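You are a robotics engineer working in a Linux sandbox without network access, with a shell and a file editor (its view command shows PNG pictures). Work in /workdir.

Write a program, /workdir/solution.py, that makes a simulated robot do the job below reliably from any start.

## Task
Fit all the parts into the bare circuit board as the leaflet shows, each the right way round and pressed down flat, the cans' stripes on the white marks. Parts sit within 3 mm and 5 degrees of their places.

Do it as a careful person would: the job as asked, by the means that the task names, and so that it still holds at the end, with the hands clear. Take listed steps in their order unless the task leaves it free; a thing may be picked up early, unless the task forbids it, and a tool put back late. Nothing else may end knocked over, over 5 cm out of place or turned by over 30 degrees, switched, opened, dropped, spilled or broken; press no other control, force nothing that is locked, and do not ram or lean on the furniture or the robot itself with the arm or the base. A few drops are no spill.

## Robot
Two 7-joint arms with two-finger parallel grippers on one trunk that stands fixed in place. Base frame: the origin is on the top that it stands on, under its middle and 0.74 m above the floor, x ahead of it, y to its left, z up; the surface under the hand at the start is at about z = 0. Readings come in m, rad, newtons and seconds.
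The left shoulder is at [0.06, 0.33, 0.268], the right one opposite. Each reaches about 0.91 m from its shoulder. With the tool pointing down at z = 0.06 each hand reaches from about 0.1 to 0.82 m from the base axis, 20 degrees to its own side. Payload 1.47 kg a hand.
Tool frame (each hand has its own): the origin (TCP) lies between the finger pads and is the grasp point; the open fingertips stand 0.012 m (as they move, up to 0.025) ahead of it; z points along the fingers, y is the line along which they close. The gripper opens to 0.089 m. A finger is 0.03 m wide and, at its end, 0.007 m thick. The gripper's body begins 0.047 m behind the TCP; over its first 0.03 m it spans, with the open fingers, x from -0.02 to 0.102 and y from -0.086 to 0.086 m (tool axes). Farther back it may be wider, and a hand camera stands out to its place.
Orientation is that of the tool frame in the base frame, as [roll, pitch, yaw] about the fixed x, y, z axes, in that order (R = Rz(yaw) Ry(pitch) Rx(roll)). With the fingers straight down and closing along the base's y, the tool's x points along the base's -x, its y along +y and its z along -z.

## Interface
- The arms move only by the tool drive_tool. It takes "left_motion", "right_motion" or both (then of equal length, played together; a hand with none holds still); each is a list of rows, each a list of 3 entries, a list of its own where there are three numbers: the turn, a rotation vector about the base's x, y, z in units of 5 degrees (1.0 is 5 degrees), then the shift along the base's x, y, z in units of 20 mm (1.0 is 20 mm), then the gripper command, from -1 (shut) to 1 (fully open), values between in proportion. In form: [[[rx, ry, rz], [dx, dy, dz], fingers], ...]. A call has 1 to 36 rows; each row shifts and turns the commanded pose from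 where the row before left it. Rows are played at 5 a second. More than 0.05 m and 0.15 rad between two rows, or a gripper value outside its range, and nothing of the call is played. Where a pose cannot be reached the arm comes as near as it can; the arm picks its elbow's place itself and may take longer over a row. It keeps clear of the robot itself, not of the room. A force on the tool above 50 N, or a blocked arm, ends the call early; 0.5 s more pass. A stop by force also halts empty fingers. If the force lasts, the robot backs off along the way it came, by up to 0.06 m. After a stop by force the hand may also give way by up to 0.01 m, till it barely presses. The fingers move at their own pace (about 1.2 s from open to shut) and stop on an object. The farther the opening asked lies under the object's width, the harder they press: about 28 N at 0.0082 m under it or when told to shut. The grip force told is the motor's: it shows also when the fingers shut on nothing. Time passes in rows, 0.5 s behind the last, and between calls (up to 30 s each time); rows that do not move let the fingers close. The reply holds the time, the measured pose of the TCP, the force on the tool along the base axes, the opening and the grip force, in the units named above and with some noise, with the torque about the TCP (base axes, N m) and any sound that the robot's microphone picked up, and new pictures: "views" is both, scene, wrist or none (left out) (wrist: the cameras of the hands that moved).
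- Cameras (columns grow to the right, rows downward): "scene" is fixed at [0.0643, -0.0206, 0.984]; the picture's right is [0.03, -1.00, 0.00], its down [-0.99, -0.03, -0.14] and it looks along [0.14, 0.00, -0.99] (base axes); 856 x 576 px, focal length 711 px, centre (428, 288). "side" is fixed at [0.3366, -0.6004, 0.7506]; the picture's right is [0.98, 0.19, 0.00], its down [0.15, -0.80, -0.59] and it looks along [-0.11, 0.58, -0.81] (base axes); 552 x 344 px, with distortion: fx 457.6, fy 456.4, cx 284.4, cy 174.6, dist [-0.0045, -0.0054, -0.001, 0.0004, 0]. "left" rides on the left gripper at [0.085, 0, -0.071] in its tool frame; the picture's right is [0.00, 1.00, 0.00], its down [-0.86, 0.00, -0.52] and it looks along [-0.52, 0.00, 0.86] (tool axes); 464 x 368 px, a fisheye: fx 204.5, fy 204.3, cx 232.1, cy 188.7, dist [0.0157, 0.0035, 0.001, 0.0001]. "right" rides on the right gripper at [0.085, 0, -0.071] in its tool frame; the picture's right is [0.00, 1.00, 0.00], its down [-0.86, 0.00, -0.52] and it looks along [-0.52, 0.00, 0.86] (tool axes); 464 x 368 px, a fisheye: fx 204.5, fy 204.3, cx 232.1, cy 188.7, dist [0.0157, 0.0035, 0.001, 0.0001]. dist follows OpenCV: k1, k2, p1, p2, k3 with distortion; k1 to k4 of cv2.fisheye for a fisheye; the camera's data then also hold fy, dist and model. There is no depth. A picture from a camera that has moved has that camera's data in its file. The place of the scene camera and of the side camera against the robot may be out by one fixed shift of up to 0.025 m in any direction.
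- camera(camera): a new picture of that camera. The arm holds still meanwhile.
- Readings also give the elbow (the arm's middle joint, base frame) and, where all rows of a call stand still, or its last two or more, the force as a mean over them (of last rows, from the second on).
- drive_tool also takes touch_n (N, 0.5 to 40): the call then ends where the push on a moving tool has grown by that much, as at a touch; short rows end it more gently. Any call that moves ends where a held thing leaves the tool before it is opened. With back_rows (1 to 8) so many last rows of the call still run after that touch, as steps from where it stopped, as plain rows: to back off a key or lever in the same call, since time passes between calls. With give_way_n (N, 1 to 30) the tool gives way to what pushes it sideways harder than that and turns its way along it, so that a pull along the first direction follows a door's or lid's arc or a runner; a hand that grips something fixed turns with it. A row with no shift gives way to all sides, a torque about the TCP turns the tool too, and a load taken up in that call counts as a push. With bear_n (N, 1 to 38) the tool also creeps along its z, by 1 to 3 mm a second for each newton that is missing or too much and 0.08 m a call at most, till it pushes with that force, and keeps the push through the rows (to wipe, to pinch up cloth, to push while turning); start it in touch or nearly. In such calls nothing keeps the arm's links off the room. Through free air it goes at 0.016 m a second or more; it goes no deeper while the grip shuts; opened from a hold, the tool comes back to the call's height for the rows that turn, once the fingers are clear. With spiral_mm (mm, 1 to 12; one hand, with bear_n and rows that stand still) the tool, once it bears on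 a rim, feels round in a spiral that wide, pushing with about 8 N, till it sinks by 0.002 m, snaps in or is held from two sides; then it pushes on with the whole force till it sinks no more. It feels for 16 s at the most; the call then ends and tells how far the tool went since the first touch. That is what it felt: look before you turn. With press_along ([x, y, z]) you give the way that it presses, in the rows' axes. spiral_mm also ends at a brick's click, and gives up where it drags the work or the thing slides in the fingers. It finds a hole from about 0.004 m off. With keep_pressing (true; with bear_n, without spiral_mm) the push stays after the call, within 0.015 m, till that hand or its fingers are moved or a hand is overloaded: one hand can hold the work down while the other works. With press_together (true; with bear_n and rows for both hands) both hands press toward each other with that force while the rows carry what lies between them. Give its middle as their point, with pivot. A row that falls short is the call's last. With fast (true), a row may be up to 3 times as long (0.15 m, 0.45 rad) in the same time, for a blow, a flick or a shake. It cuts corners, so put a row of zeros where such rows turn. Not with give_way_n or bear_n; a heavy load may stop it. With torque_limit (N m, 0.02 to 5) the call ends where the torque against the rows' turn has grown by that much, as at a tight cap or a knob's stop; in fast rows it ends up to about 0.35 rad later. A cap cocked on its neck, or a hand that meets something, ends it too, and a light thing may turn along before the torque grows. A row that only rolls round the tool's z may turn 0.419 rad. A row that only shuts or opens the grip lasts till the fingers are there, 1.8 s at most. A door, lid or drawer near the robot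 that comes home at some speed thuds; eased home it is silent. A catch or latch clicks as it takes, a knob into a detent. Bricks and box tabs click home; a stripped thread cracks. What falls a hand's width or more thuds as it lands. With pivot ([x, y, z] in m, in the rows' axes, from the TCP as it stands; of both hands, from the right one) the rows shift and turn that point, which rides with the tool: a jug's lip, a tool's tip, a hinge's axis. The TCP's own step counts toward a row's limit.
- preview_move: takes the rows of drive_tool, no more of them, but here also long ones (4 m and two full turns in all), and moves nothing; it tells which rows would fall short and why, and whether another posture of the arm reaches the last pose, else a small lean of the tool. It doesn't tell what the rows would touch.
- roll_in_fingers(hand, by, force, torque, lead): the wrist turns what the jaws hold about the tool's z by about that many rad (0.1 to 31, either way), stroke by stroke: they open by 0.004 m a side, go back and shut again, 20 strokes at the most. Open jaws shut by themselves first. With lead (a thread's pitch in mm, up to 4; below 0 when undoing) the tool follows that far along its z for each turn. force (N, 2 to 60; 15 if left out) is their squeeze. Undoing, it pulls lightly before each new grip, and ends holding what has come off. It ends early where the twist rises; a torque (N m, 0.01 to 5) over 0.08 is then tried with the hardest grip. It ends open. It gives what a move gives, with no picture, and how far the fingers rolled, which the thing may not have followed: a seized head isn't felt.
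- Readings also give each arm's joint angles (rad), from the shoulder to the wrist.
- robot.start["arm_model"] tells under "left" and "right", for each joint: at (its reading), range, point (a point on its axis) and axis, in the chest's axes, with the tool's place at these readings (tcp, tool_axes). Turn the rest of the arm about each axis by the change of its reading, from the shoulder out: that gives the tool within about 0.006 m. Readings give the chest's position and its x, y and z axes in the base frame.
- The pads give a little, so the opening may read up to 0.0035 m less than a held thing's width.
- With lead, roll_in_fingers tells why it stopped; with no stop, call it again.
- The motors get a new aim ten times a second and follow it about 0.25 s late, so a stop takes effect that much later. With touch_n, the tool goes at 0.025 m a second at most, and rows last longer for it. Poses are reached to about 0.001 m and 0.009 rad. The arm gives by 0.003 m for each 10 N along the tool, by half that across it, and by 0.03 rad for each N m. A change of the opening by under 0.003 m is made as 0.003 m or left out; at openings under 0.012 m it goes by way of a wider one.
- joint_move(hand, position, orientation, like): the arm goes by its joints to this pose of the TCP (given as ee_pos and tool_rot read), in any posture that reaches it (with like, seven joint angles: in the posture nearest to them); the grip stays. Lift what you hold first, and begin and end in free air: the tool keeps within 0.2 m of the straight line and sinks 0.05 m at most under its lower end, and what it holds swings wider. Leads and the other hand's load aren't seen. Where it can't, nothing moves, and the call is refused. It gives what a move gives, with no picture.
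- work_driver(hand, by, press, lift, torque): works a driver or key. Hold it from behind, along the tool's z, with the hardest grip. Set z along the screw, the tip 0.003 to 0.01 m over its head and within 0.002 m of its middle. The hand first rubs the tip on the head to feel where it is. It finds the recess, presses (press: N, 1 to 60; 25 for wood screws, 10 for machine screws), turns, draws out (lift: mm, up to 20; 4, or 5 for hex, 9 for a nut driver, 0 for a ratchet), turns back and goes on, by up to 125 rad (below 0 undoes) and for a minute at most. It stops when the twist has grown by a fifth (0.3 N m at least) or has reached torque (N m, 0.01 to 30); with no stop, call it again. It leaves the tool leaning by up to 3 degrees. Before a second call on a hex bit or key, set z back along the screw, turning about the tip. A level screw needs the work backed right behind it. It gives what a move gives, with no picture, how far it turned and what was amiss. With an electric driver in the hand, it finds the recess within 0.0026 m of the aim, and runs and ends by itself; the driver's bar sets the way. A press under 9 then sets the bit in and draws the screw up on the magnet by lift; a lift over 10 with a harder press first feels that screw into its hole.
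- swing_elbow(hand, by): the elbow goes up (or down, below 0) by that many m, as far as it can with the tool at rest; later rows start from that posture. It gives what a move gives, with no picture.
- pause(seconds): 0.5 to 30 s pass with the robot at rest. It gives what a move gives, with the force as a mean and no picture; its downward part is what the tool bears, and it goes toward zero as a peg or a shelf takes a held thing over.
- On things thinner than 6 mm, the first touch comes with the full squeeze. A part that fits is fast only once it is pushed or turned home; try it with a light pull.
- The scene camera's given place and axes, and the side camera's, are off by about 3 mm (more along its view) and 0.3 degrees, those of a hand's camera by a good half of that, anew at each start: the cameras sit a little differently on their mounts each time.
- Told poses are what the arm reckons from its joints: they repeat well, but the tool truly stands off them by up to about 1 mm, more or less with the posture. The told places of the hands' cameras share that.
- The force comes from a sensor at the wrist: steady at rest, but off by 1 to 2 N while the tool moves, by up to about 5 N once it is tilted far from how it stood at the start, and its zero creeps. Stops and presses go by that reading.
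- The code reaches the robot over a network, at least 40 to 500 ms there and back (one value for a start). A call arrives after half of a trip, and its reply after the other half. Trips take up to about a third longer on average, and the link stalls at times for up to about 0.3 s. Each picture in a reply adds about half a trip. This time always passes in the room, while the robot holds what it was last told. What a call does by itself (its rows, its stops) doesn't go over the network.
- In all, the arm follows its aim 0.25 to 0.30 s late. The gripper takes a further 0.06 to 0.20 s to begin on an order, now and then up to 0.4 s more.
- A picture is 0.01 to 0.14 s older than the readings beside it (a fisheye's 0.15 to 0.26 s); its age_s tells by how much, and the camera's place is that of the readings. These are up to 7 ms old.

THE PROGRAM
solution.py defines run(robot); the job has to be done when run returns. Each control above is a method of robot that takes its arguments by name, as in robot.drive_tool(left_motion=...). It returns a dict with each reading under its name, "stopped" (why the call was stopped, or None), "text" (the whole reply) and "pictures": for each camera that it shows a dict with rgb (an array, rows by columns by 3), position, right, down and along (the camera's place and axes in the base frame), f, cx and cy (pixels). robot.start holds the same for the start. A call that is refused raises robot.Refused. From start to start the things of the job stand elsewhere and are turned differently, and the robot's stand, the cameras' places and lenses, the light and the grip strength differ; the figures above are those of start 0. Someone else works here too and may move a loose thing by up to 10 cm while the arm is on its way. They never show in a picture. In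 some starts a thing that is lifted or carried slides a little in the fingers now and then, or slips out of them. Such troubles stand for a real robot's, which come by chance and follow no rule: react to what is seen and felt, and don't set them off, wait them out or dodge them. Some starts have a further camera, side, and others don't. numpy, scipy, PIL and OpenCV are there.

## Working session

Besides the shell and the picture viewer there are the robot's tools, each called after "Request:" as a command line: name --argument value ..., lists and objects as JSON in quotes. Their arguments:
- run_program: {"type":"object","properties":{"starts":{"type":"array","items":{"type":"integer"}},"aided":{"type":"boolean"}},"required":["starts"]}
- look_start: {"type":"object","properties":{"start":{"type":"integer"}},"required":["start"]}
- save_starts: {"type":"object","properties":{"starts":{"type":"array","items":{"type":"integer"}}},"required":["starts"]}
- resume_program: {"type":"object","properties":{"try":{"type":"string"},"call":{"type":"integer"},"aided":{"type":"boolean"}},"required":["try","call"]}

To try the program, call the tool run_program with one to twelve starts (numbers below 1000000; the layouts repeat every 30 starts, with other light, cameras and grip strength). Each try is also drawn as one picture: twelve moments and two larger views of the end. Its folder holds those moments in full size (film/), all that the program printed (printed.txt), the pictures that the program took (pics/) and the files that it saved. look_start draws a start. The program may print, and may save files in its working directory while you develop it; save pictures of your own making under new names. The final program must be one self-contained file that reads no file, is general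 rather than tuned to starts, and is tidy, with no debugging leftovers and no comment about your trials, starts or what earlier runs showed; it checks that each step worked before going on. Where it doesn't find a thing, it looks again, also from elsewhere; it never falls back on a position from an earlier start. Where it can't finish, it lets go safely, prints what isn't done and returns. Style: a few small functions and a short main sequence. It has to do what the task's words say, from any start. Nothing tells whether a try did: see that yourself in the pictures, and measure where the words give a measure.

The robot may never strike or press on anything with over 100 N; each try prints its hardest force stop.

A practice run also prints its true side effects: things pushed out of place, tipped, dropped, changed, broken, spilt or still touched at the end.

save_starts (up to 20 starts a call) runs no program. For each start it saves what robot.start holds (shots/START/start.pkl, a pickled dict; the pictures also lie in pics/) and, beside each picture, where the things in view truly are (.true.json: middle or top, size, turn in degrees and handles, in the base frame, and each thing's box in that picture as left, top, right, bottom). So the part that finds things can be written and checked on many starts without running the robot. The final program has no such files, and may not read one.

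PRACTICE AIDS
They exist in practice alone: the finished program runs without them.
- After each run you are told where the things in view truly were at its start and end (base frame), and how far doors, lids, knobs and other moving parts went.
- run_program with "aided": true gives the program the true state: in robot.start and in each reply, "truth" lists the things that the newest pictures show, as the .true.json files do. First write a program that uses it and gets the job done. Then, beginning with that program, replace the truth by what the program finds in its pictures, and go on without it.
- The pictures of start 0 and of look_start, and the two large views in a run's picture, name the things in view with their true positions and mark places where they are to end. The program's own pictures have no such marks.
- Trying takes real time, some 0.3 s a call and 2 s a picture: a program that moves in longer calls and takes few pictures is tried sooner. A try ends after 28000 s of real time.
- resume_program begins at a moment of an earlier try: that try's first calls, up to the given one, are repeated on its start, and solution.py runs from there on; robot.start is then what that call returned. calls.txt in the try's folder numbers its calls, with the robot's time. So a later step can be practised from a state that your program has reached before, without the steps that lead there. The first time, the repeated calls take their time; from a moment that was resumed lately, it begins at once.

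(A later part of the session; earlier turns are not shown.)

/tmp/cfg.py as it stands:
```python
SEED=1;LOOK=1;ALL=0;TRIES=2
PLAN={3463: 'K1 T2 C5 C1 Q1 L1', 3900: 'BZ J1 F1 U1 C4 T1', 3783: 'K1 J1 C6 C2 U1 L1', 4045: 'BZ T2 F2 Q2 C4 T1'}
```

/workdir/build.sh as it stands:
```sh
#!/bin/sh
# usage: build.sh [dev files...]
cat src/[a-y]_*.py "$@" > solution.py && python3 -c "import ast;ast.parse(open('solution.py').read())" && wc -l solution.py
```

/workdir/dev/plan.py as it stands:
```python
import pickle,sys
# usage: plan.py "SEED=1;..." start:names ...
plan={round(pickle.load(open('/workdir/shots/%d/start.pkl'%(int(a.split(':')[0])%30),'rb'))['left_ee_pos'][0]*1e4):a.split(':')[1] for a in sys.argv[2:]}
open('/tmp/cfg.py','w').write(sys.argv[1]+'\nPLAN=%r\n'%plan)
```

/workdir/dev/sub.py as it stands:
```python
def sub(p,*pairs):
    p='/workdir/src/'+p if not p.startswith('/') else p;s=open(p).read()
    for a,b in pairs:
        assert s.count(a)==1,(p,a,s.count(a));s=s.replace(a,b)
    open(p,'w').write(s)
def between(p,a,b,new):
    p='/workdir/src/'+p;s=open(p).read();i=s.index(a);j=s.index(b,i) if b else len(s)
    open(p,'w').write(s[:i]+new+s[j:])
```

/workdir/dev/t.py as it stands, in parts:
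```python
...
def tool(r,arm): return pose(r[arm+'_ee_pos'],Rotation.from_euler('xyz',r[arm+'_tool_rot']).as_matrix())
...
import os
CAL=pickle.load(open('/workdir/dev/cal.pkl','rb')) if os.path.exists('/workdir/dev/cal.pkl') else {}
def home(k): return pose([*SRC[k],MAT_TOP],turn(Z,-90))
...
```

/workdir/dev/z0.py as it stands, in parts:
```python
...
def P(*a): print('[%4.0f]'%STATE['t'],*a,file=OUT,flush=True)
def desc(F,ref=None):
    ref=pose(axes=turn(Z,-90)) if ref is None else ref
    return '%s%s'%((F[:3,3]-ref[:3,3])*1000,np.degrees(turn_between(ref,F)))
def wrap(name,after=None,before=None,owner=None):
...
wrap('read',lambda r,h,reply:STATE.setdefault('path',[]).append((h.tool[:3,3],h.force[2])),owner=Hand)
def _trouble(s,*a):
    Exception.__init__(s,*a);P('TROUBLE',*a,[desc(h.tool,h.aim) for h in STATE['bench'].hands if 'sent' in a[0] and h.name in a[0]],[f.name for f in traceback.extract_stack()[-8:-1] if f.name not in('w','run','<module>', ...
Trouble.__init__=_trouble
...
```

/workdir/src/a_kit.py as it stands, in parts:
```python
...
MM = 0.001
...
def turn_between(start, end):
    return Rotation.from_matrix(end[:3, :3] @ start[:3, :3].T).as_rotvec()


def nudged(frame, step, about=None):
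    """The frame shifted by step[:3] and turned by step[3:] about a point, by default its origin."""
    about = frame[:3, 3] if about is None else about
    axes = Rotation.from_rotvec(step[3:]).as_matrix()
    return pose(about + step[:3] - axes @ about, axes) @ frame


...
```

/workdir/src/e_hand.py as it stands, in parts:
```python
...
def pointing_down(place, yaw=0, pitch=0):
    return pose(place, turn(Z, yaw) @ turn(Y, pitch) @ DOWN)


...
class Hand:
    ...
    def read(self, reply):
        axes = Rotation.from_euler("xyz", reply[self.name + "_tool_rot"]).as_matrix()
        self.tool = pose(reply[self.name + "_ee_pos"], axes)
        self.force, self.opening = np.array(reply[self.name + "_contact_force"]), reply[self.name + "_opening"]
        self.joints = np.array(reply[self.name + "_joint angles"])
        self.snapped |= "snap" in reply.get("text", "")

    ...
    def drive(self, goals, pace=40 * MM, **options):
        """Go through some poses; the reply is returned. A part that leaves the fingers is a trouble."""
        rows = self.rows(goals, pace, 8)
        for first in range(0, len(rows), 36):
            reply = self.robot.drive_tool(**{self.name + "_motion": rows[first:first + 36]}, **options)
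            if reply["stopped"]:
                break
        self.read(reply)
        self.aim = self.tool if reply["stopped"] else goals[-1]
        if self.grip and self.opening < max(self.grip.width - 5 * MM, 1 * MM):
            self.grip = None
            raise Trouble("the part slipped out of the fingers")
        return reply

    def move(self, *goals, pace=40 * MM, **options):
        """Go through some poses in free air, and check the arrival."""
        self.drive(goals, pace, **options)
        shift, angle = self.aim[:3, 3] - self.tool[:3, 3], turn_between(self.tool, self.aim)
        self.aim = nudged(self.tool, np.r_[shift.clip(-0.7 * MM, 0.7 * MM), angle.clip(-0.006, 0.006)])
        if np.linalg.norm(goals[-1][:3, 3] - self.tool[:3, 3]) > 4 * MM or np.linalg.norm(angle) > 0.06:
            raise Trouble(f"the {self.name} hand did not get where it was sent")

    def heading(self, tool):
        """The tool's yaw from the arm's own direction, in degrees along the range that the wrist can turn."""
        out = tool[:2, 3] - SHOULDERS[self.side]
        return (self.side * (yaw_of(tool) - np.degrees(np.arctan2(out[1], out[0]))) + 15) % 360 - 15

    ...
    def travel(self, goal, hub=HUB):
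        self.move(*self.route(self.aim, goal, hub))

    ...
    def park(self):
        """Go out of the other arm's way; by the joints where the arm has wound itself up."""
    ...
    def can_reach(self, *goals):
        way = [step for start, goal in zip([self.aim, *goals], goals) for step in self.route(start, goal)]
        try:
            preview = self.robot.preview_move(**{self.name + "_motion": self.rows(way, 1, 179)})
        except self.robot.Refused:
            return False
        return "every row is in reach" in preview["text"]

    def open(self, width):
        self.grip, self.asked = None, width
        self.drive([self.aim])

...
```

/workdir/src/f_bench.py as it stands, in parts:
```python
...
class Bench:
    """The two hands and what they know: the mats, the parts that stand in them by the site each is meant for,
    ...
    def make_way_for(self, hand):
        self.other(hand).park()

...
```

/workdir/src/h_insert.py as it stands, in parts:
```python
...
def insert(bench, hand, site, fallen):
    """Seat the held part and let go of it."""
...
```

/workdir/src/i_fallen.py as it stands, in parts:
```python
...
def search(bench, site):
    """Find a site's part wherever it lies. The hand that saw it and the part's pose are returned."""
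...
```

Request:
run_program --starts '[4,5,6,8]' --aided true

```text
start 4: the program ran to its end; ended at 716 s after 322 calls; force stops 0; side effects: none; picture: runs/028_start4/film.png
truly, at the start (base frame, m): round buzzer middle [0.198, 0.163, 0.016], turned -90.0 degrees; blue relay middle [0.198, -0.223, 0.019], turned -90.0 degrees; green terminal connector middle [0.198, 0.287, 0.02], turned -90.0 degrees; small transformer middle [0.198, 0.225, 0.02], turned -90.0 degrees; red film capacitor middle [0.198, -0.285, 0.021], turned -90.0 degrees; red film capacitor middle [0.198, -0.347, 0.021], turned -90.0 degrees; orange blade fuse middle [0.26, 0.287, 0.017], turned -90.0 degrees; orange blade fuse middle [0.26, 0.225, 0.017], turned -90.0 degrees; black can capacitor middle [0.322, 0.287, 0.024], turned -90.0 degrees; black can capacitor middle [0.322, 0.225, 0.024], turned -90.0 degrees; black can capacitor middle [0.26, 0.163, 0.024], turned -90.0 degrees; green control card middle [0.259, -0.223, 0.025], turned -90.0 degrees; heat sink middle [0.323, -0.232, 0.03], turned -90.0 degrees; heat sink middle [0.323, -0.338, 0.03], turned -90.0 degrees; copper ring inductor middle [0.26, -0.291, 0.03], turned -90.0 degrees; brown can capacitor middle [0.26, -0.347, 0.031], turned -90.0 degrees
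truly, at the end (base frame, m): round buzzer middle [0.161, 0.13, 0.006], turned -83.0 degrees; blue relay middle [0.205, -0.116, 0.031], turned -94.0 degrees; green terminal connector middle [0.198, 0.287, 0.02], turned -90.0 degrees; small transformer middle [0.281, 0.209, 0.022], turned 71.0 degrees; red film capacitor middle [0.205, -0.255, 0.027], turned 87.0 degrees; red film capacitor middle [0.198, -0.347, 0.021], turned -90.0 degrees; orange blade fuse middle [0.26, 0.287, 0.017], turned -90.0 degrees; orange blade fuse middle [0.26, 0.225, 0.017], turned -90.0 degrees; black can capacitor middle [0.322, 0.287, 0.024], turned -90.0 degrees; black can capacitor middle [0.322, 0.225, 0.024], turned -90.0 degrees; black can capacitor middle [0.266, 0.113, 0.008], turned -180.0 degrees; green control card middle [0.259, -0.223, 0.025], turned -90.0 degrees; heat sink middle [0.323, -0.232, 0.03], turned -90.0 degrees; heat sink middle [0.241, 0.022, 0.03], turned 74.0 degrees; copper ring inductor middle [0.233, -0.233, 0.031], turned -90.0 degrees; brown can capacitor middle [0.26, -0.347, 0.031], turned -90.0 degrees
K1: forced drop
T2: forced drop
T2: the right hand did not get where it was sent
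C5: forced drop
C5: the left hand did not get where it was sent
C1: forced drop
Q1: forced drop
L1: forced drop
L1: the left hand did not get where it was sent
K1:0drop T2:0drop C5:0drop C1:0drop Q1:0drop L1:0drop cpu 126

start 5: the program ran to its end; ended at 691 s after 457 calls; force stops 0; side effects: none; picture: runs/028_start5/film.png
truly, at the start (base frame, m): round buzzer middle [0.198, 0.163, 0.016], turned -90.0 degrees; blue relay middle [0.198, -0.223, 0.019], turned -90.0 degrees; green terminal connector middle [0.198, 0.287, 0.02], turned -90.0 degrees; small transformer middle [0.198, 0.225, 0.02], turned -90.0 degrees; red film capacitor middle [0.198, -0.285, 0.021], turned -90.0 degrees; red film capacitor middle [0.198, -0.347, 0.021], turned -90.0 degrees; orange blade fuse middle [0.26, 0.287, 0.017], turned -90.0 degrees; orange blade fuse middle [0.26, 0.225, 0.017], turned -90.0 degrees; black can capacitor middle [0.322, 0.287, 0.024], turned -90.0 degrees; black can capacitor middle [0.322, 0.225, 0.024], turned -90.0 degrees; black can capacitor middle [0.26, 0.163, 0.024], turned -90.0 degrees; green control card middle [0.259, -0.223, 0.025], turned -90.0 degrees; heat sink middle [0.323, -0.232, 0.03], turned -90.0 degrees; heat sink middle [0.323, -0.338, 0.03], turned -90.0 degrees; copper ring inductor middle [0.26, -0.291, 0.03], turned -90.0 degrees; brown can capacitor middle [0.26, -0.347, 0.031], turned -90.0 degrees
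truly, at the end (base frame, m): round buzzer middle [0.286, 0.12, 0.006], turned 37.0 degrees; blue relay middle [0.198, -0.223, 0.019], turned -90.0 degrees; green terminal connector middle [0.198, 0.287, 0.02], turned -92.0 degrees; small transformer middle [0.198, 0.225, 0.02], turned -90.0 degrees; red film capacitor middle [0.198, -0.285, 0.021], turned -90.0 degrees; red film capacitor middle [0.198, -0.347, 0.021], turned -90.0 degrees; orange blade fuse middle [0.26, 0.287, 0.017], turned -90.0 degrees; orange blade fuse middle [0.313, 0.203, 0.016], turned -63.0 degrees; black can capacitor middle [0.322, 0.287, 0.024], turned -90.0 degrees; black can capacitor middle [0.322, 0.225, 0.024], turned -90.0 degrees; black can capacitor middle [0.26, 0.163, 0.024], turned -90.0 degrees; green control card middle [0.229, -0.167, 0.012], turned -75.0 degrees; heat sink middle [0.323, -0.232, 0.03], turned -90.0 degrees; heat sink middle [0.323, -0.338, 0.03], turned -90.0 degrees; copper ring inductor middle [0.26, -0.291, 0.03], turned -90.0 degrees; brown can capacitor middle [0.399, -0.125, 0.013], turned 4.0 degrees
BZ: forced drop
J1: forced drop
J1: the part was not found
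F1: forced drop
F1: the right hand did not get where it was sent
U1: forced drop
U1: the left hand did not get where it was sent
C4: forced drop
C4: the part was not found
T1: forced drop
BZ:0drop J1:0drop F1:0drop U1:0drop C4:0drop T1:0drop cpu 85

start 6: the program ran to its end; ended at 650 s after 386 calls; force stops 0; side effects: none; picture: runs/028_start6/film.png
truly, at the start (base frame, m): round buzzer middle [0.198, 0.163, 0.016], turned -90.0 degrees; blue relay middle [0.198, -0.223, 0.019], turned -90.0 degrees; green terminal connector middle [0.198, 0.287, 0.02], turned -90.0 degrees; small transformer middle [0.198, 0.225, 0.02], turned -90.0 degrees; red film capacitor middle [0.198, -0.285, 0.021], turned -90.0 degrees; red film capacitor middle [0.198, -0.347, 0.021], turned -90.0 degrees; orange blade fuse middle [0.26, 0.287, 0.017], turned -90.0 degrees; orange blade fuse middle [0.26, 0.225, 0.017], turned -90.0 degrees; black can capacitor middle [0.322, 0.287, 0.024], turned -90.0 degrees; black can capacitor middle [0.322, 0.225, 0.024], turned -90.0 degrees; black can capacitor middle [0.26, 0.163, 0.024], turned -90.0 degrees; green control card middle [0.259, -0.223, 0.025], turned -90.0 degrees; heat sink middle [0.323, -0.232, 0.03], turned -90.0 degrees; heat sink middle [0.323, -0.338, 0.03], turned -90.0 degrees; copper ring inductor middle [0.26, -0.291, 0.03], turned -90.0 degrees; brown can capacitor middle [0.26, -0.347, 0.031], turned -90.0 degrees
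truly, at the end (base frame, m): round buzzer middle [0.198, 0.163, 0.016], turned -90.0 degrees; blue relay middle [0.198, -0.228, 0.024], turned -80.0 degrees; green terminal connector middle [0.205, 0.267, 0.022], turned -9.0 degrees; small transformer middle [0.198, 0.225, 0.02], turned -90.0 degrees; red film capacitor middle [0.198, -0.285, 0.021], turned -90.0 degrees; red film capacitor middle [0.197, -0.17, 0.013], turned -117.0 degrees; orange blade fuse middle [0.26, 0.287, 0.017], turned -90.0 degrees; orange blade fuse middle [0.26, 0.225, 0.017], turned -90.0 degrees; black can capacitor middle [0.322, 0.287, 0.024], turned -90.0 degrees; black can capacitor middle [0.285, 0.115, 0.012], turned -90.0 degrees; black can capacitor middle [0.26, 0.163, 0.024], turned -90.0 degrees; green control card middle [0.205, -0.195, 0.016], turned -5.0 degrees; heat sink middle [0.323, -0.232, 0.03], turned -90.0 degrees; heat sink middle [0.323, -0.338, 0.03], turned -90.0 degrees; copper ring inductor middle [0.234, -0.09, 0.028], turned 100.0 degrees; brown can capacitor middle [0.26, -0.347, 0.031], turned -90.0 degrees
K1: forced drop
K1: the left hand did not get where it was sent
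J1: forced drop
J1: the part was not found
C6: forced drop
C2: forced drop
U1: forced drop
U1: the left hand did not get where it was sent
L1: forced drop
K1:0drop J1:0drop C6:0drop C2:0drop U1:0drop L1:0drop cpu 88

start 8: the program ran to its end; ended at 758 s after 358 calls; force stops 0; side effects: none; picture: runs/028_start8/film.png
truly, at the start (base frame, m): round buzzer middle [0.198, 0.163, 0.016], turned -90.0 degrees; blue relay middle [0.198, -0.223, 0.019], turned -90.0 degrees; green terminal connector middle [0.198, 0.287, 0.02], turned -90.0 degrees; small transformer middle [0.198, 0.225, 0.02], turned -90.0 degrees; red film capacitor middle [0.198, -0.285, 0.021], turned -90.0 degrees; red film capacitor middle [0.198, -0.347, 0.021], turned -90.0 degrees; orange blade fuse middle [0.26, 0.287, 0.017], turned -90.0 degrees; orange blade fuse middle [0.26, 0.225, 0.017], turned -90.0 degrees; black can capacitor middle [0.322, 0.287, 0.024], turned -90.0 degrees; black can capacitor middle [0.322, 0.225, 0.024], turned -90.0 degrees; black can capacitor middle [0.26, 0.163, 0.024], turned -90.0 degrees; green control card middle [0.259, -0.223, 0.025], turned -90.0 degrees; heat sink middle [0.323, -0.232, 0.03], turned -90.0 degrees; heat sink middle [0.323, -0.338, 0.03], turned -90.0 degrees; copper ring inductor middle [0.26, -0.291, 0.03], turned -90.0 degrees; brown can capacitor middle [0.26, -0.347, 0.031], turned -90.0 degrees
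truly, at the end (base frame, m): round buzzer middle [0.216, 0.111, 0.006], turned -5.0 degrees; blue relay middle [0.198, -0.223, 0.019], turned -90.0 degrees; green terminal connector middle [0.198, 0.287, 0.02], turned -90.0 degrees; small transformer middle [0.273, 0.12, 0.008], turned 95.0 degrees; red film capacitor middle [0.198, -0.285, 0.021], turned -90.0 degrees; red film capacitor middle [0.198, -0.347, 0.021], turned -90.0 degrees; orange blade fuse middle [0.245, 0.119, 0.002], turned -90.0 degrees; orange blade fuse middle [0.26, 0.225, 0.017], turned -90.0 degrees; black can capacitor middle [0.322, 0.287, 0.024], turned -90.0 degrees; black can capacitor middle [0.322, 0.225, 0.024], turned -90.0 degrees; black can capacitor middle [0.26, 0.163, 0.024], turned -90.0 degrees; green control card middle [0.259, -0.223, 0.025], turned -90.0 degrees; heat sink middle [0.309, -0.218, 0.042], turned 173.0 degrees; heat sink middle [0.323, -0.338, 0.03], turned -90.0 degrees; copper ring inductor middle [0.26, -0.291, 0.03], turned -90.0 degrees; brown can capacitor middle [0.256, -0.171, 0.02], turned -92.0 degrees
BZ: forced drop
T2: forced drop
F2: forced drop
Q2: forced drop
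C4: forced drop
C4: the left hand did not get where it was sent
T1: forced drop
BZ:0drop T2:0drop F2:0drop Q2:0drop C4:0drop T1:0drop cpu 189
```

```bash
cd /workdir; for s in 4 5 6 8; do echo "## $s"; grep -v -e ' press ' -e '  caught' -e '  free' -e PREVIEW -e 'cal ' -e choose -e confirm -e closed -e 'forced drop' runs/028_start$s/trace.txt | cut -c1-300 | sed 's/array//g; s/  */ /g'; done
```

```text
## 4
[ 0] ===== survey call 0
[ 129] ===== K1 call 78
[ 165] DROPPED at [ 207.3 -111.7 130.1]
[ 185] spots [[205.0, -116.0, 33.0]]
[ 230] lying 6 (([ 205.3, -116.2, 34.2]), 'z', ([ -0., 0., 100.]), 'x', ([ 6.2, 99.8, -0. ])) [('blue relay', -94.0, 0, [205.0, -116.0, 31.0])]
[ 230] ===== T2 call 126
[ 285] DROPPED at [204.1 89.3 130.6]
[ 308] spots [[277.0, 210.0, 21.0]]
[ 322] TROUBLE the right hand did not get where it was sent ['[-0.7 -0.7 0.7][ 0.3 0.3 -0.2]'] ['persist', '_look_only', 'search', 'inspect', '_drop_travel', 'travel', 'move']
[ 322] ===== C5 call 158
[ 364] DROPPED at [ 216.7 -146.7 129.8]
[ 387] spots [[204.0, -259.0, 26.0]]
[ 401] TROUBLE the left hand did not get where it was sent ['[0.7 0.7 0.7][-0.3 0.1 0.3]'] ['persist', '_look_only', 'search', 'inspect', '_drop_travel', 'travel', 'move']
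[ 401] ===== C1 call 189
[ 421] heard: thud
[ 421] DROPPED at [279.9 56.5 130.9]
[ 439] spots [[267.0, 112.0, 8.0]]
[ 496] lying 6 (([266.3, 111.3, 8.6]), 'z', ([ 4. , -99.4, -10. ]), 'x', ([ -8.7, 9.6, -99.2])) [('black can ca', -180.0, 90, [266.0, 113.0, 8.0])]
[ 496] ===== Q1 call 241
[ 538] DROPPED at [288. -25.8 130.2]
[ 560] spots [[245.0, 22.0, 29.0], [694.0, 553.0, 13.0]]
[ 603] lying 6 (([243.9, 21.9, 30.3]), 'z', ([ 96.1, -27.8, -0.2]), 'x', ([27.7, 95.7, 8.4])) [('heat sink', 74.0, 90, [241.0, 22.0, 30.0])]
[ 603] ===== L1 call 290
[ 678] DROPPED at [ 251.6 -150.1 130.5]
[ 702] spots [[232.0, -234.0, 28.0]]
[ 716] TROUBLE the left hand did not get where it was sent ['[0.7 0.7 0.7][-0.2 -0. 0.3]'] ['persist', '_look_only', 'search', 'inspect', '_drop_travel', 'travel', 'move']
## 5
[ 0] ===== survey call 0
[ 104] ===== BZ call 78
[ 145] DROPPED at [213. 29.3 129.2]
[ 160] spots [[284.0, 123.0, 6.0]]
[ 191] lying 5 (([283.9, 123.1, 5.9]), 'z', ([-61.3, 79. , 0. ]), 'x', ([-73. , -56.6, 38.3])) [('round buzzer', 37.0, 90, [286.0, 120.0, 6.0])]
[ 191] ===== J1 call 125
[ 215] DROPPED at [197.9 286.7 130.1]
[ 226] spots [[238.0, 56.0, 24.0]]
[ 265] lying 6 False []
[ 362] spots []
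[ 362] TROUBLE the part was not found [] ['_run', 'persist', '_look_only', 'search']
[ 362] ===== F1 call 245
[ 386] DROPPED at [274.4 86.9 129.3]
[ 400] spots [[317.0, 205.0, 14.0], [751.0, -63.0, 2.0], [743.0, -59.0, 5.0]]
[ 412] TROUBLE the right hand did not get where it was sent ['[-0.7 -0.7 0.7][0. 0.1 0.1]'] ['persist', '_look_only', 'search', 'inspect', '_drop_travel', 'travel', 'move']
[ 412] ===== U1 call 272
[ 448] DROPPED at [215.3 -72.3 130.2]
[ 468] spots [[226.0, -170.0, 6.0], [285.0, -107.0, 22.0], [226.0, 49.0, 18.0]]
[ 480] TROUBLE the left hand did not get where it was sent ['[0.7 0.7 0.7][-0.1 0. 0.3]'] ['persist', '_look_only', 'search', 'inspect', '_drop_travel', 'travel', 'move']
[ 480] ===== C4 call 303
[ 509] DROPPED at [255.7 -75.7 129.9]
[ 528] spots [[675.0, 548.0, 11.0], [79.0, 261.0, 18.0], [760.0, 138.0, 16.0]]
[ 621] spots [[665.0, 541.0, 14.0]]
[ 621] TROUBLE the part was not found [] ['_run', 'persist', '_look_only', 'search']
[ 621] ===== T1 call 417
[ 644] DROPPED at [249. -26.9 130.5]
[ 658] spots [[364.0, 14.0, 25.0]]
[ 691] lying 3 (([363.5, 14.2, 27.5]), 'z', ([ -0., 0., 100.]), 'x', ([-17.8, -98.4, -0. ])) []
## 6
[ 0] ===== survey call 0
[ 104] ===== K1 call 78
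[ 138] DROPPED at [ 208. -112.8 129.6]
[ 154] spots [[198.0, -232.0, 21.0]]
[ 166] TROUBLE the left hand did not get where it was sent ['[0.7 0.7 0.7][0.2 0. 0.3]'] ['persist', '_look_only', 'search', 'inspect', '_drop_travel', 'travel', 'move']
[ 166] ===== J1 call 104
[ 202] DROPPED at [197.6 287.3 130.2]
[ 213] spots []
[ 298] spots []
[ 298] TROUBLE the part was not found [] ['_run', 'persist', '_look_only', 'search']
[ 298] ===== C6 call 203
[ 320] DROPPED at [ 203. -114. 129.9]
[ 340] spots [[196.0, -168.0, 13.0]]
[ 378] lying 6 (([ 196.4, -167.4, 13.4]), 'z', ([ 6.1, 99.8, -0. ]), 'x', ([ -0., -0., -100.])) [('red film cap', -58.0, 90, [197.0, -171.0, 13.0])]
[ 378] ===== C2 call 251
[ 414] DROPPED at [261.4 21.2 130. ]
[ 428] spots [[284.0, 117.0, 10.0], [672.0, -531.0, 12.0]]
[ 478] lying 6 (([285.1, 117.2, 13.8]), 'z', ([-0.9, 79.5, 60.7]), 'x', ([ 0.1, -60.7, 79.5])) [('black can ca', -90.0, 53, [285.0, 115.0, 12.0])]
[ 478] ===== U1 call 305
[ 532] DROPPED at [214.1 -71.1 129.4]
[ 551] spots [[205.0, -198.0, 14.0], [285.0, -106.0, 21.0]]
[ 564] TROUBLE the left hand did not get where it was sent ['[0.7 0.7 0.7][-0.2 0.1 0.1]'] ['persist', '_look_only', 'search', 'inspect', '_drop_travel', 'travel', 'move']
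[ 564] ===== L1 call 337
[ 590] DROPPED at [ 249.5 -113.3 130.2]
[ 610] spots [[233.0, -89.0, 26.0]]
[ 650] lying 6 (([233.4, -87.7, 28. ]), 'z', ([-18. , 98.3, -2.4]), 'x', ([ 0.4, -2.4, -100. ])) [('copper ring ', 100.0, 91, [234.0, -90.0, 28.0])]
## 8
[ 0] ===== survey call 0
[ 126] ===== BZ call 78
[ 173] heard: thud
[ 173] DROPPED at [214.4 28.4 130.3]
[ 191] spots [[217.0, 113.0, 5.0]]
[ 237] lying 6 (([216.8, 114.1, 5.6]), 'z', ([ 7.7, 99.7, -0. ]), 'x', ([-98.9, 7.6, -13.1])) [('round buzzer', -5.0, 90, [216.0, 111.0, 6.0])]
[ 237] ===== T2 call 129
[ 268] DROPPED at [205.9 22.5 130.1]
[ 291] spots [[270.0, 119.0, 8.0]]
[ 330] lying 4 (([269.8, 120. , 6.2]), 'z', ([-99.3, -10.1, -6.2]), 'x', ([-10.1, 99.5, 0. ])) [('small transf', 95.0, 95, [273.0, 120.0, 8.0])]
[ 330] ===== F2 call 172
[ 386] DROPPED at [254.3 53.7 130.8]
[ 410] spots [[242.0, 120.0, -0.0]]
[ 452] lying 5 (([241.1, 119.5, 1.8]), 'z', ([-32. , -14.9, 93.6]), 'x', ([-11.2, -97.5, -19.3])) [('round buzzer', -5.0, 90, [216.0, 111.0, 6.0]), ('orange blade', -90.0, 87, [245.0, 119.0, 2.0])]
[ 452] ===== Q2 call 227
[ 496] DROPPED at [288.5 -93.6 130.4]
[ 513] spots [[310.0, -222.0, 29.0], [822.0, -436.0, 9.0]]
[ 565] lying 6 (([ 309.1, -220.6, 41.9]), 'z', ([ -0.1, -100. , 0. ]), 'x', ([ 0., -0., -100.])) [('heat sink', 173.0, 90, [309.0, -218.0, 42.0])]
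[ 565] ===== C4 call 278
[ 630] DROPPED at [255.6 -76.1 129.7]
[ 647] spots [[255.0, -168.0, 21.0], [677.0, 550.0, 14.0]]
[ 659] TROUBLE the left hand did not get where it was sent ['[0.7 0.7 0.7][ 0.2 -0.3 -0.2]'] ['persist', '_look_only', 'search', 'inspect', '_drop_travel', 'travel', 'move']
[ 659] ===== T1 call 306
[ 683] DROPPED at [249.3 -26. 130.7]
[ 700] spots [[200.0, 3.0, 38.0]]
[ 758] lying 6 (([199.4, 3.1, 37.4]), 'z', ([-97. , 23.8, -4.8]), 'x', ([-23.8, -97.1, 0. ])) []
```

```bash
cd /workdir && cat > /tmp/a.py <<'EOF'
import cv2,numpy as np,glob
ims=[cv2.resize(cv2.imread('/workdir/shots/%d/pics/000_scene.png'%n if glob.glob('/workdir/shots/%d/pics/000_scene.png'%n) else glob.glob('/workdir/shots/%d/pics/*scene.png'%n)[0])[:420,100:760],None,fx=.5,fy=.5,interpolation=cv2.INTER_AREA) for n in range(1,17)]
cv2.imwrite('/workdir/v/a.png',np.vstack([np.hstack(ims[i:i+4]) for i in range(0,16,4)]))
EOF
python3 /tmp/a.py; cat > /tmp/ed.py <<'EOF'
import sys;sys.path.insert(0,'/workdir/dev')
from sub import *
sub('/workdir/dev/z0.py',("""[desc(h.tool,h.aim) for h in STATE['bench'].hands if 'sent' in a[0] and h.name in a[0]],""","""[(desc(h.tool,STATE['goal']),STATE['goal'][:3,3]*1000,round(h.heading(STATE['goal'])),h.joints,[l for l in STATE['reply']['text'].split('\\n') if not l.startswith(('left_','right_','chest','time'))]) for h in STATE['bench'].hands if 'sent' in a[0] and h.name in a[0]],"""),
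("def _trouble(s,*a):","wrap('drive',None,lambda h,g,*a,**k:STATE.update(goal=g[-1]),owner=Hand)\ndef _trouble(s,*a):"))
EOF
python3 /tmp/ed.py; python3 dev/plan.py "SEED=1;LOOK=1;ALL=0;TRIES=2" "6:K1" && ./build.sh dev/z0.py /tmp/cfg.py dev/zdrop.py
```

```text
1507 solution.py
```

View /workdir/v/a.png

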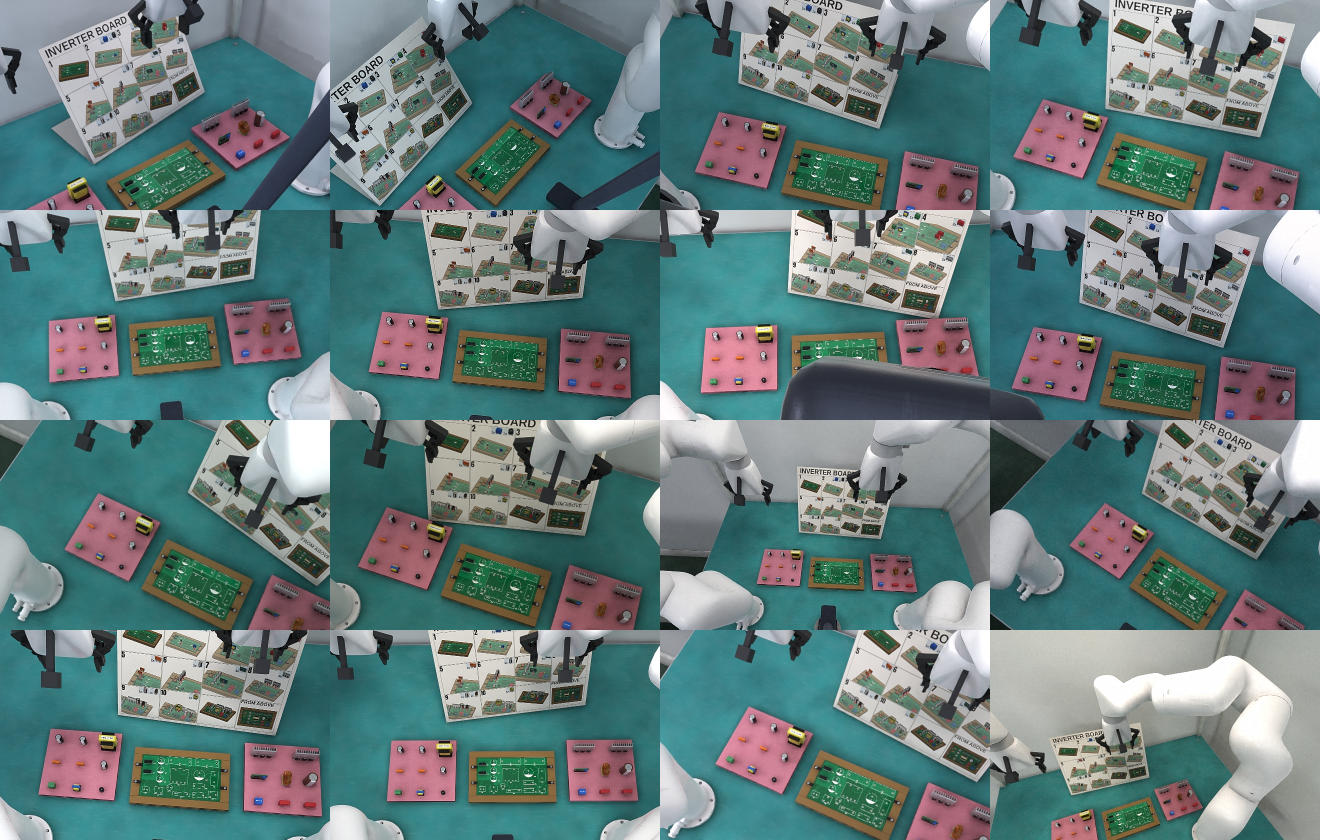

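Request:
run_program --starts '[6]' --aided true

```text
start 6: the program ran to its end; ended at 163 s after 104 calls; force stops 0; side effects: none; picture: runs/029_start6/film.png
truly, at the start (base frame, m): round buzzer middle [0.198, 0.163, 0.016], turned -90.0 degrees; blue relay middle [0.198, -0.223, 0.019], turned -90.0 degrees; green terminal connector middle [0.198, 0.287, 0.02], turned -90.0 degrees; small transformer middle [0.198, 0.225, 0.02], turned -90.0 degrees; red film capacitor middle [0.198, -0.285, 0.021], turned -90.0 degrees; red film capacitor middle [0.198, -0.347, 0.021], turned -90.0 degrees; orange blade fuse middle [0.26, 0.287, 0.017], turned -90.0 degrees; orange blade fuse middle [0.26, 0.225, 0.017], turned -90.0 degrees; black can capacitor middle [0.322, 0.287, 0.024], turned -90.0 degrees; black can capacitor middle [0.322, 0.225, 0.024], turned -90.0 degrees; black can capacitor middle [0.26, 0.163, 0.024], turned -90.0 degrees; green control card middle [0.259, -0.223, 0.025], turned -90.0 degrees; heat sink middle [0.323, -0.232, 0.03], turned -90.0 degrees; heat sink middle [0.323, -0.338, 0.03], turned -90.0 degrees; copper ring inductor middle [0.26, -0.291, 0.03], turned -90.0 degrees; brown can capacitor middle [0.26, -0.347, 0.031], turned -90.0 degrees
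truly, at the end (base frame, m): round buzzer middle [0.198, 0.163, 0.016], turned -90.0 degrees; blue relay middle [0.22, -0.165, 0.008], turned -102.0 degrees; green terminal connector middle [0.198, 0.287, 0.02], turned -90.0 degrees; small transformer middle [0.198, 0.225, 0.02], turned -90.0 degrees; red film capacitor middle [0.198, -0.285, 0.021], turned -90.0 degrees; red film capacitor middle [0.198, -0.347, 0.021], turned -90.0 degrees; orange blade fuse middle [0.26, 0.287, 0.017], turned -90.0 degrees; orange blade fuse middle [0.26, 0.225, 0.017], turned -90.0 degrees; black can capacitor middle [0.322, 0.287, 0.024], turned -90.0 degrees; black can capacitor middle [0.322, 0.225, 0.024], turned -90.0 degrees; black can capacitor middle [0.26, 0.163, 0.024], turned -90.0 degrees; green control card middle [0.259, -0.223, 0.025], turned -90.0 degrees; heat sink middle [0.323, -0.232, 0.03], turned -90.0 degrees; heat sink middle [0.323, -0.338, 0.03], turned -90.0 degrees; copper ring inductor middle [0.26, -0.291, 0.03], turned -90.0 degrees; brown can capacitor middle [0.26, -0.347, 0.031], turned -90.0 degrees
K1: forced drop
K1: the left hand did not get where it was sent
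K1:0drop cpu 19
```

```bash
cd /workdir && tail -n 8 runs/029_start6/trace.txt | cut -c1-900; python3 - <<'EOF'
import pickle
s=pickle.load(open('/workdir/shots/6/start.pkl','rb'))
for j in s['arm_model']['left']['joints'] if 'joints' in s['arm_model']['left'] else s['arm_model']['left'].items(): print(j)
EOF
```

```text
[ 102] ===== K1 call 78
[ 102] choose left [(0.23, 'l', 166, 15, '*'), (0.38, 'l', -14, 15), (0.46, 'r', 128, 15)] 0.23
[ 122] confirm [ 198.5 -223.1   14.2][ 0.   0.  -0.1] -> [ 197.7 -223.2   14.2][-0.  -0.  -0.1]
[ 132] closed 15.4 15.2 [-0.5  0.  -0.2] [ 0.2 -0.1  0.5]
[ 135] DROPPED at [ 206.6 -112.9  130.2]
[ 135] TROUBLE forced drop [] ['persist', '_look_only', 'insert', 'catches', 'approach', '_drop_travel']
[ 152] spots [[223.0, -165.0, 10.0]]
[ 163] TROUBLE the left hand did not get where it was sent [('[14.2 46.3 39.8][-0.3 -0.1  0.1]', array([ 222.8, -165.2,   90. ]), 12, array([ 3.1, -0.9, -1.6,  2.1, -1. ,  1.2, -2.3]), ['left hand out of reach, approached as far as the arm can: row 7 (row 7: joint 1 at its end (1 is at the shoulder); short by 0.014 m and 0.0 rad)', "left joints allow a turn about the tool's z of: [0.698, -5.411]"])] ['persist', '_look_only', 'search', 'inspect', '_drop_travel', 'travel', 'move']
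('at', [0.88279, -0.60615, -0.48084, 2.15007, -0.26546, 1.54392, -2.65587])
('range', [[-3.05433, 3.05433], [-2.02458, 2.05949], [-3.05433, 3.05433], [-0.05236, 3.15905], [-3.05433, 3.05433], [-1.65806, 3.10669], [-3.05433, 3.05433]])
('point', [[0.06, 0.33, 0.0], [0.06, 0.33, 0.0], [-0.046, 0.459, 0.2408], [-0.0029, 0.4448, 0.2674], [0.3112, 0.3023, 0.3328], [0.3112, 0.3023, 0.3328], [0.3784, 0.2667, 0.2357]])
('axis', [[0.0, 0.0, -1.0], [0.7726, 0.635, 0.0], [0.3617, -0.4401, -0.8219], [0.4436, 0.8566, -0.2635], [-0.8842, 0.4662, 0.0273], [0.4664, 0.8846, -0.0013], [0.001, 0.001, 1.0]])
('slides', [False, False, False, False, False, False, False])
('tcp', [0.3782, 0.2666, 0.0859])
('tool_axes', [[-1.0, -0.0005, 0.001], [-0.0005, 1.0, -0.001], [-0.001, -0.001, -1.0]])
```

```bash
cd /workdir && cat > /tmp/ed.py <<'EOF'
import sys;sys.path.insert(0,'/workdir/dev')
from sub import *
sub('e_hand.py',
('''            if reply["stopped"]:
                break
        self.read(reply)
        self.aim = self.tool if reply["stopped"] else goals[-1]
''','''            cut_short = reply["stopped"] or "out of reach" in reply["text"]
            if cut_short:
                break
        self.read(reply)
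        self.aim = self.tool if cut_short else goals[-1]
'''),
('''        shift, angle = self.aim[:3, 3] - self.tool[:3, 3], turn_between(self.tool, self.aim)
        self.aim = nudged(self.tool, np.r_[shift.clip(-0.7 * MM, 0.7 * MM), angle.clip(-0.006, 0.006)])
        if np.linalg.norm(goals[-1][:3, 3] - self.tool[:3, 3]) > 4 * MM or np.linalg.norm(angle) > 0.06:
''','''        shift, angle = (goals[-1] - self.tool)[:3, 3], turn_between(self.tool, goals[-1])
        if np.linalg.norm(shift) > 4 * MM or np.linalg.norm(angle) > 0.06:
            self.aim = self.tool
'''),
('''hand did not get where it was sent")
''','''hand did not get where it was sent")
        self.aim = nudged(self.tool, np.r_[shift.clip(-0.7 * MM, 0.7 * MM), angle.clip(-0.006, 0.006)])
'''))
EOF
python3 /tmp/ed.py; cat > /tmp/e.py <<'EOF'
import re
def _run(robot):
    b=Bench(robot)
    def why():
        m=re.search(r'\(row \d+: ([^;(]*)',STATE['reply']['text']);return (m.group(1) if m else STATE['reply']['stopped'] or '?')[:28]
    def up(h):
        h.read(robot.swing_elbow(hand=h.name,by=0.4));h.aim=h.tool
    for h in b.hands:
        b.make_way_for(h)
        for mode in (0,1):
            h.park()
            for x,y in((.2,-.17),(.28,-.23),(.2,-.32),(.2,.0),(.2,.115),(.3,.3),(.12,-.1)):
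                h.travel(pointing_down([.27,0,.13],90*h.side))
                if mode: up(h)
                out=[]
                tools=[pointing_down([x,y*h.side,.09],yaw) for yaw in range(0,360,60)]
                for t in sorted(tools,key=h.heading):
                    ok=h.can_reach(t)
                    try: h.travel(t);r='ok'
                    except Trouble:
                        r=why()
                        try: up(h);h.travel(t);r+=' ->ok'
                        except Trouble: r+=' ->'+why()
                        except robot.Refused as e: r+=' refused'
                    out.append('%d%s:%s'%(h.heading(t),'' if ok else '!',r))
                P('RES',h.name,mode,x,y,out,h.joints)
        h.park()
EOF
./build.sh dev/z0.py /tmp/e.py
```

```text
1511 solution.py
```

Request:
run_program --starts '[6]' --aided true

```text
start 6: the program ran to its end; ended at 1060 s after 520 calls; force stops 0; side effects: none; picture: runs/030_start6/film.png
truly, at the start (base frame, m): round buzzer middle [0.198, 0.163, 0.016], turned -90.0 degrees; blue relay middle [0.198, -0.223, 0.019], turned -90.0 degrees; green terminal connector middle [0.198, 0.287, 0.02], turned -90.0 degrees; small transformer middle [0.198, 0.225, 0.02], turned -90.0 degrees; red film capacitor middle [0.198, -0.285, 0.021], turned -90.0 degrees; red film capacitor middle [0.198, -0.347, 0.021], turned -90.0 degrees; orange blade fuse middle [0.26, 0.287, 0.017], turned -90.0 degrees; orange blade fuse middle [0.26, 0.225, 0.017], turned -90.0 degrees; black can capacitor middle [0.322, 0.287, 0.024], turned -90.0 degrees; black can capacitor middle [0.322, 0.225, 0.024], turned -90.0 degrees; black can capacitor middle [0.26, 0.163, 0.024], turned -90.0 degrees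; green control card middle [0.259, -0.223, 0.025], turned -90.0 degrees; heat sink middle [0.323, -0.232, 0.03], turned -90.0 degrees; heat sink middle [0.323, -0.338, 0.03], turned -90.0 degrees; copper ring inductor middle [0.26, -0.291, 0.03], turned -90.0 degrees; brown can capacitor middle [0.26, -0.347, 0.031], turned -90.0 degrees
truly, at the end (base frame, m): round buzzer middle [0.198, 0.163, 0.016], turned -90.0 degrees; blue relay middle [0.198, -0.223, 0.019], turned -90.0 degrees; green terminal connector middle [0.198, 0.287, 0.02], turned -90.0 degrees; small transformer middle [0.198, 0.225, 0.02], turned -90.0 degrees; red film capacitor middle [0.198, -0.285, 0.021], turned -90.0 degrees; red film capacitor middle [0.198, -0.347, 0.021], turned -90.0 degrees; orange blade fuse middle [0.26, 0.287, 0.017], turned -90.0 degrees; orange blade fuse middle [0.26, 0.225, 0.017], turned -90.0 degrees; black can capacitor middle [0.322, 0.287, 0.024], turned -90.0 degrees; black can capacitor middle [0.322, 0.225, 0.024], turned -90.0 degrees; black can capacitor middle [0.26, 0.163, 0.024], turned -90.0 degrees; green control card middle [0.259, -0.223, 0.025], turned -90.0 degrees; heat sink middle [0.323, -0.232, 0.03], turned -90.0 degrees; heat sink middle [0.323, -0.338, 0.03], turned -90.0 degrees; copper ring inductor middle [0.26, -0.291, 0.03], turned -90.0 degrees; brown can capacitor middle [0.26, -0.347, 0.031], turned -90.0 degrees
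 cpu 2
```

```bash
cd /workdir && grep RES runs/030_start6/trace.txt | sed "s/'//g; s/at its end//g; s/the arm would meet the robot/BODY/g; s/  */ /g" | cut -c8-330
```

```text
ES right 0 0.2 -0.17 [14!:ok, 74:ok, 134:ok, 194:ok, 254:ok, 314:ok] [ 2.2 0.6 -1. 2. 0.6 0.9 1.9]
ES right 0 0.28 -0.23 [8!:joint 1, 7 ->joint 1 , 68!:joint 1 ->joint 1 , 128!:joint 1 ->joint 1 , 188!:joint 1 ->joint 1 , 248!:joint 1 ->joint 1 , 308!:joint 1 ->joint 1 ] [ 3.1 -1. -1.6 2. -1.1 1.3 1.8]
RES right 0 0.2 -0.32 [17!:joint 1 ->joint 1 , 77!:joint 1 ->joint 1 , 137!:joint 1 ->joint 1 , 197!:joint 1 ->joint 1 , 257!:joint 1 ->joint 1 , 317!:joint 1 ->joint 1 ] [ 3.1 -0.9 -1.6 2. -1. 1.3 1.9]
RES right 0 0.2 0.0 [7:ok, 67:ok, 127:ok, 187:ok, 247:ok, 307:ok] [ 2.5 -0.5 -1.3 2.6 -0.7 0.8 2.7]
RES right 0 0.2 0.115 [-3:ok, 56:ok, 116:ok, 176:ok, 236:ok, 296:ok] [ 1.6 -0.6 -0.7 2.9 -0.6 0.8 2.4]
RES right 0 0.3 0.3 [7:ok, 67:ok, 127:ok, 187:ok, 247:ok, 307:ok] [ 1.4 -1.8 -1.3 2.9 -1.3 1.9 -3.1]
RES right 0 0.12 -0.1 [22:ok, 82:ok, 142:ok, 202:ok, 262:ok, 322:ok] [ 2. 0.1 -0.6 2.4 0.1 0.7 2.4]
RES right 1 0.2 -0.17 [14!:joint 1 ->joint 1 , 74!:joint 1 ->joint 1 , 134!:joint 1 ->joint 1 , 194!:joint 1 ->joint 1 , 254!:joint 1 ->joint 1 , 314!:joint 1 ->joint 1 ] [ 3.1 -0.9 -1.6 2.1 -1. 1.2 1.9]
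RES right 1 0.28 -0.23 [8!:joint 1 ->joint 1 , 68!:joint 1 ->joint 1 , 128!:joint 1 ->joint 1 , 188!:joint 1 ->joint 1 , 248!:joint 1 ->joint 1 , 308!:joint 1 ->joint 1 ] [ 3.1 -1. -1.6 2. -1.1 1.3 1.8]
RES right 1 0.2 -0.32 [17!:joint 1 ->joint 1 , 77!:joint 1 ->joint 1 , 137!:joint 1 ->joint 1 , 197!:joint 1 ->joint 1 , 257!:joint 1 ->joint 1 , 317!:joint 1 ->joint 1 ] [ 3.1 -1. -1.6 2. -1. 1.3 1.9]
RES right 1 0.2 0.0 [7:ok, 67:ok, 127:ok, 187:ok, 247:ok, 307:ok] [ 1.5 -0.1 -0.3 2.6 -0.1 0.6 2.3]
RES right 1 0.2 0.115 [-3:ok, 56:ok, 116:ok, 176:ok, 236:ok, 296:ok] [ 0.6 -0.6 0.5 2.9 0.4 0.7 1.8]
RES right 1 0.3 0.3 [7:ok, 67:ok, 127:ok, 187:ok, 247:ok, 307:ok] [ 1.4 -1.9 -1.3 2.9 -1.4 2. -3.1]
RES right 1 0.12 -0.1 [22:ok, 82:ok, 142:ok, 202:ok, 262:ok, 322:ok] [ 2. 0.1 -0.6 2.4 0.1 0.7 2.4]
RES left 0 0.2 -0.17 [14:ok, 74:ok, 134:ok, 194:ok, 254:ok, 314:ok] [ 2.3 0.8 -1.2 2. 0.8 1. 1.8]
RES left 0 0.28 -0.23 [8!:joint 1, 7 ->joint 1 , 68!:joint 1 ->joint 1 , 128!:joint 1 ->joint 1 , 188!:joint 1 ->joint 1 , 248!:joint 1 ->joint 1 , 308!:joint 1 ->joint 1 ] [ 3.1 -1. -1.6 2. -1.1 1.3 1.8]
RES left 0 0.2 -0.32 [17!:joint 1 ->joint 1 , 77!:joint 1 ->joint 1 , 137!:joint 1 ->joint 1 , 197!:joint 1 ->joint 1 , 257!:joint 1 ->joint 1 , 317!:joint 1 ->joint 1 ] [ 3.1 -0.9 -1.6 2. -1. 1.3 1.9]
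RES left 0 0.2 0.0 [7:ok, 67:ok, 127:ok, 187:ok, 247:ok, 307:ok] [ 2.5 -0.5 -1.3 2.6 -0.7 0.8 2.7]
RES left 0 0.2 0.115 [-3:ok, 56:ok, 116:ok, 176:ok, 236:ok, 296:ok] [ 1.6 -0.6 -0.7 2.9 -0.6 0.8 2.4]
RES left 0 0.3 0.3 [7:ok, 67:ok, 127:ok, 187:ok, 247:ok, 307:ok] [ 1.4 -1.9 -1.3 2.9 -1.4 1.9 -3.1]
RES left 0 0.12 -0.1 [22:ok, 82:ok, 142:ok, 202:ok, 262:ok, 322:ok] [ 2. 0.1 -0.6 2.4 0.1 0.7 2.4]
RES left 1 0.2 -0.17 [14!:joint 1 ->joint 1 , 74!:joint 1 ->joint 1 , 134!:joint 1 ->joint 1 , 194!:joint 1 ->joint 1 , 254!:joint 1 ->joint 1 , 314!:joint 1 ->joint 1 ] [ 3.1 -0.9 -1.6 2.1 -1. 1.2 1.9]
RES left 1 0.28 -0.23 [8!:joint 1 ->joint 1 , 68!:joint 1 ->joint 1 , 128!:joint 1 ->joint 1 , 188!:joint 1 ->joint 1 , 248!:joint 1 ->joint 1 , 308!:joint 1 ->joint 1 ] [ 3.1 -1. -1.6 2. -1.1 1.3 1.8]
RES left 1 0.2 -0.32 [17!:joint 1 ->joint 1 , 77!:joint 1 ->joint 1 , 137!:joint 1 ->joint 1 , 197!:joint 1 ->joint 1 , 257!:joint 1 ->joint 1 , 317!:joint 1 ->joint 1 ] [ 3.1 -0.9 -1.6 2. -1. 1.3 1.9]
RES left 1 0.2 0.0 [7:ok, 67:ok, 127:ok, 187:ok, 247:ok, 307:ok] [ 1.5 -0.1 -0.4 2.6 -0.1 0.6 2.3]
RES left 1 0.2 0.115 [-3:ok, 56:ok, 116:ok, 176:ok, 236:ok, 296:ok] [ 0.7 -0.6 0.4 3. 0.3 0.7 1.8]
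RES left 1 0.3 0.3 [7:ok, 67:ok, 127:ok, 187:ok, 247:ok, 307:ok] [ 1.4 -1.9 -1.3 2.9 -1.4 1.9 -3.1]
RES left 1 0.12 -0.1 [22:ok, 82:ok, 142:ok, 202:ok, 262:ok, 322:ok] [ 2.1 0.1 -0.7 2.4 0.1 0.7 2.4]
```

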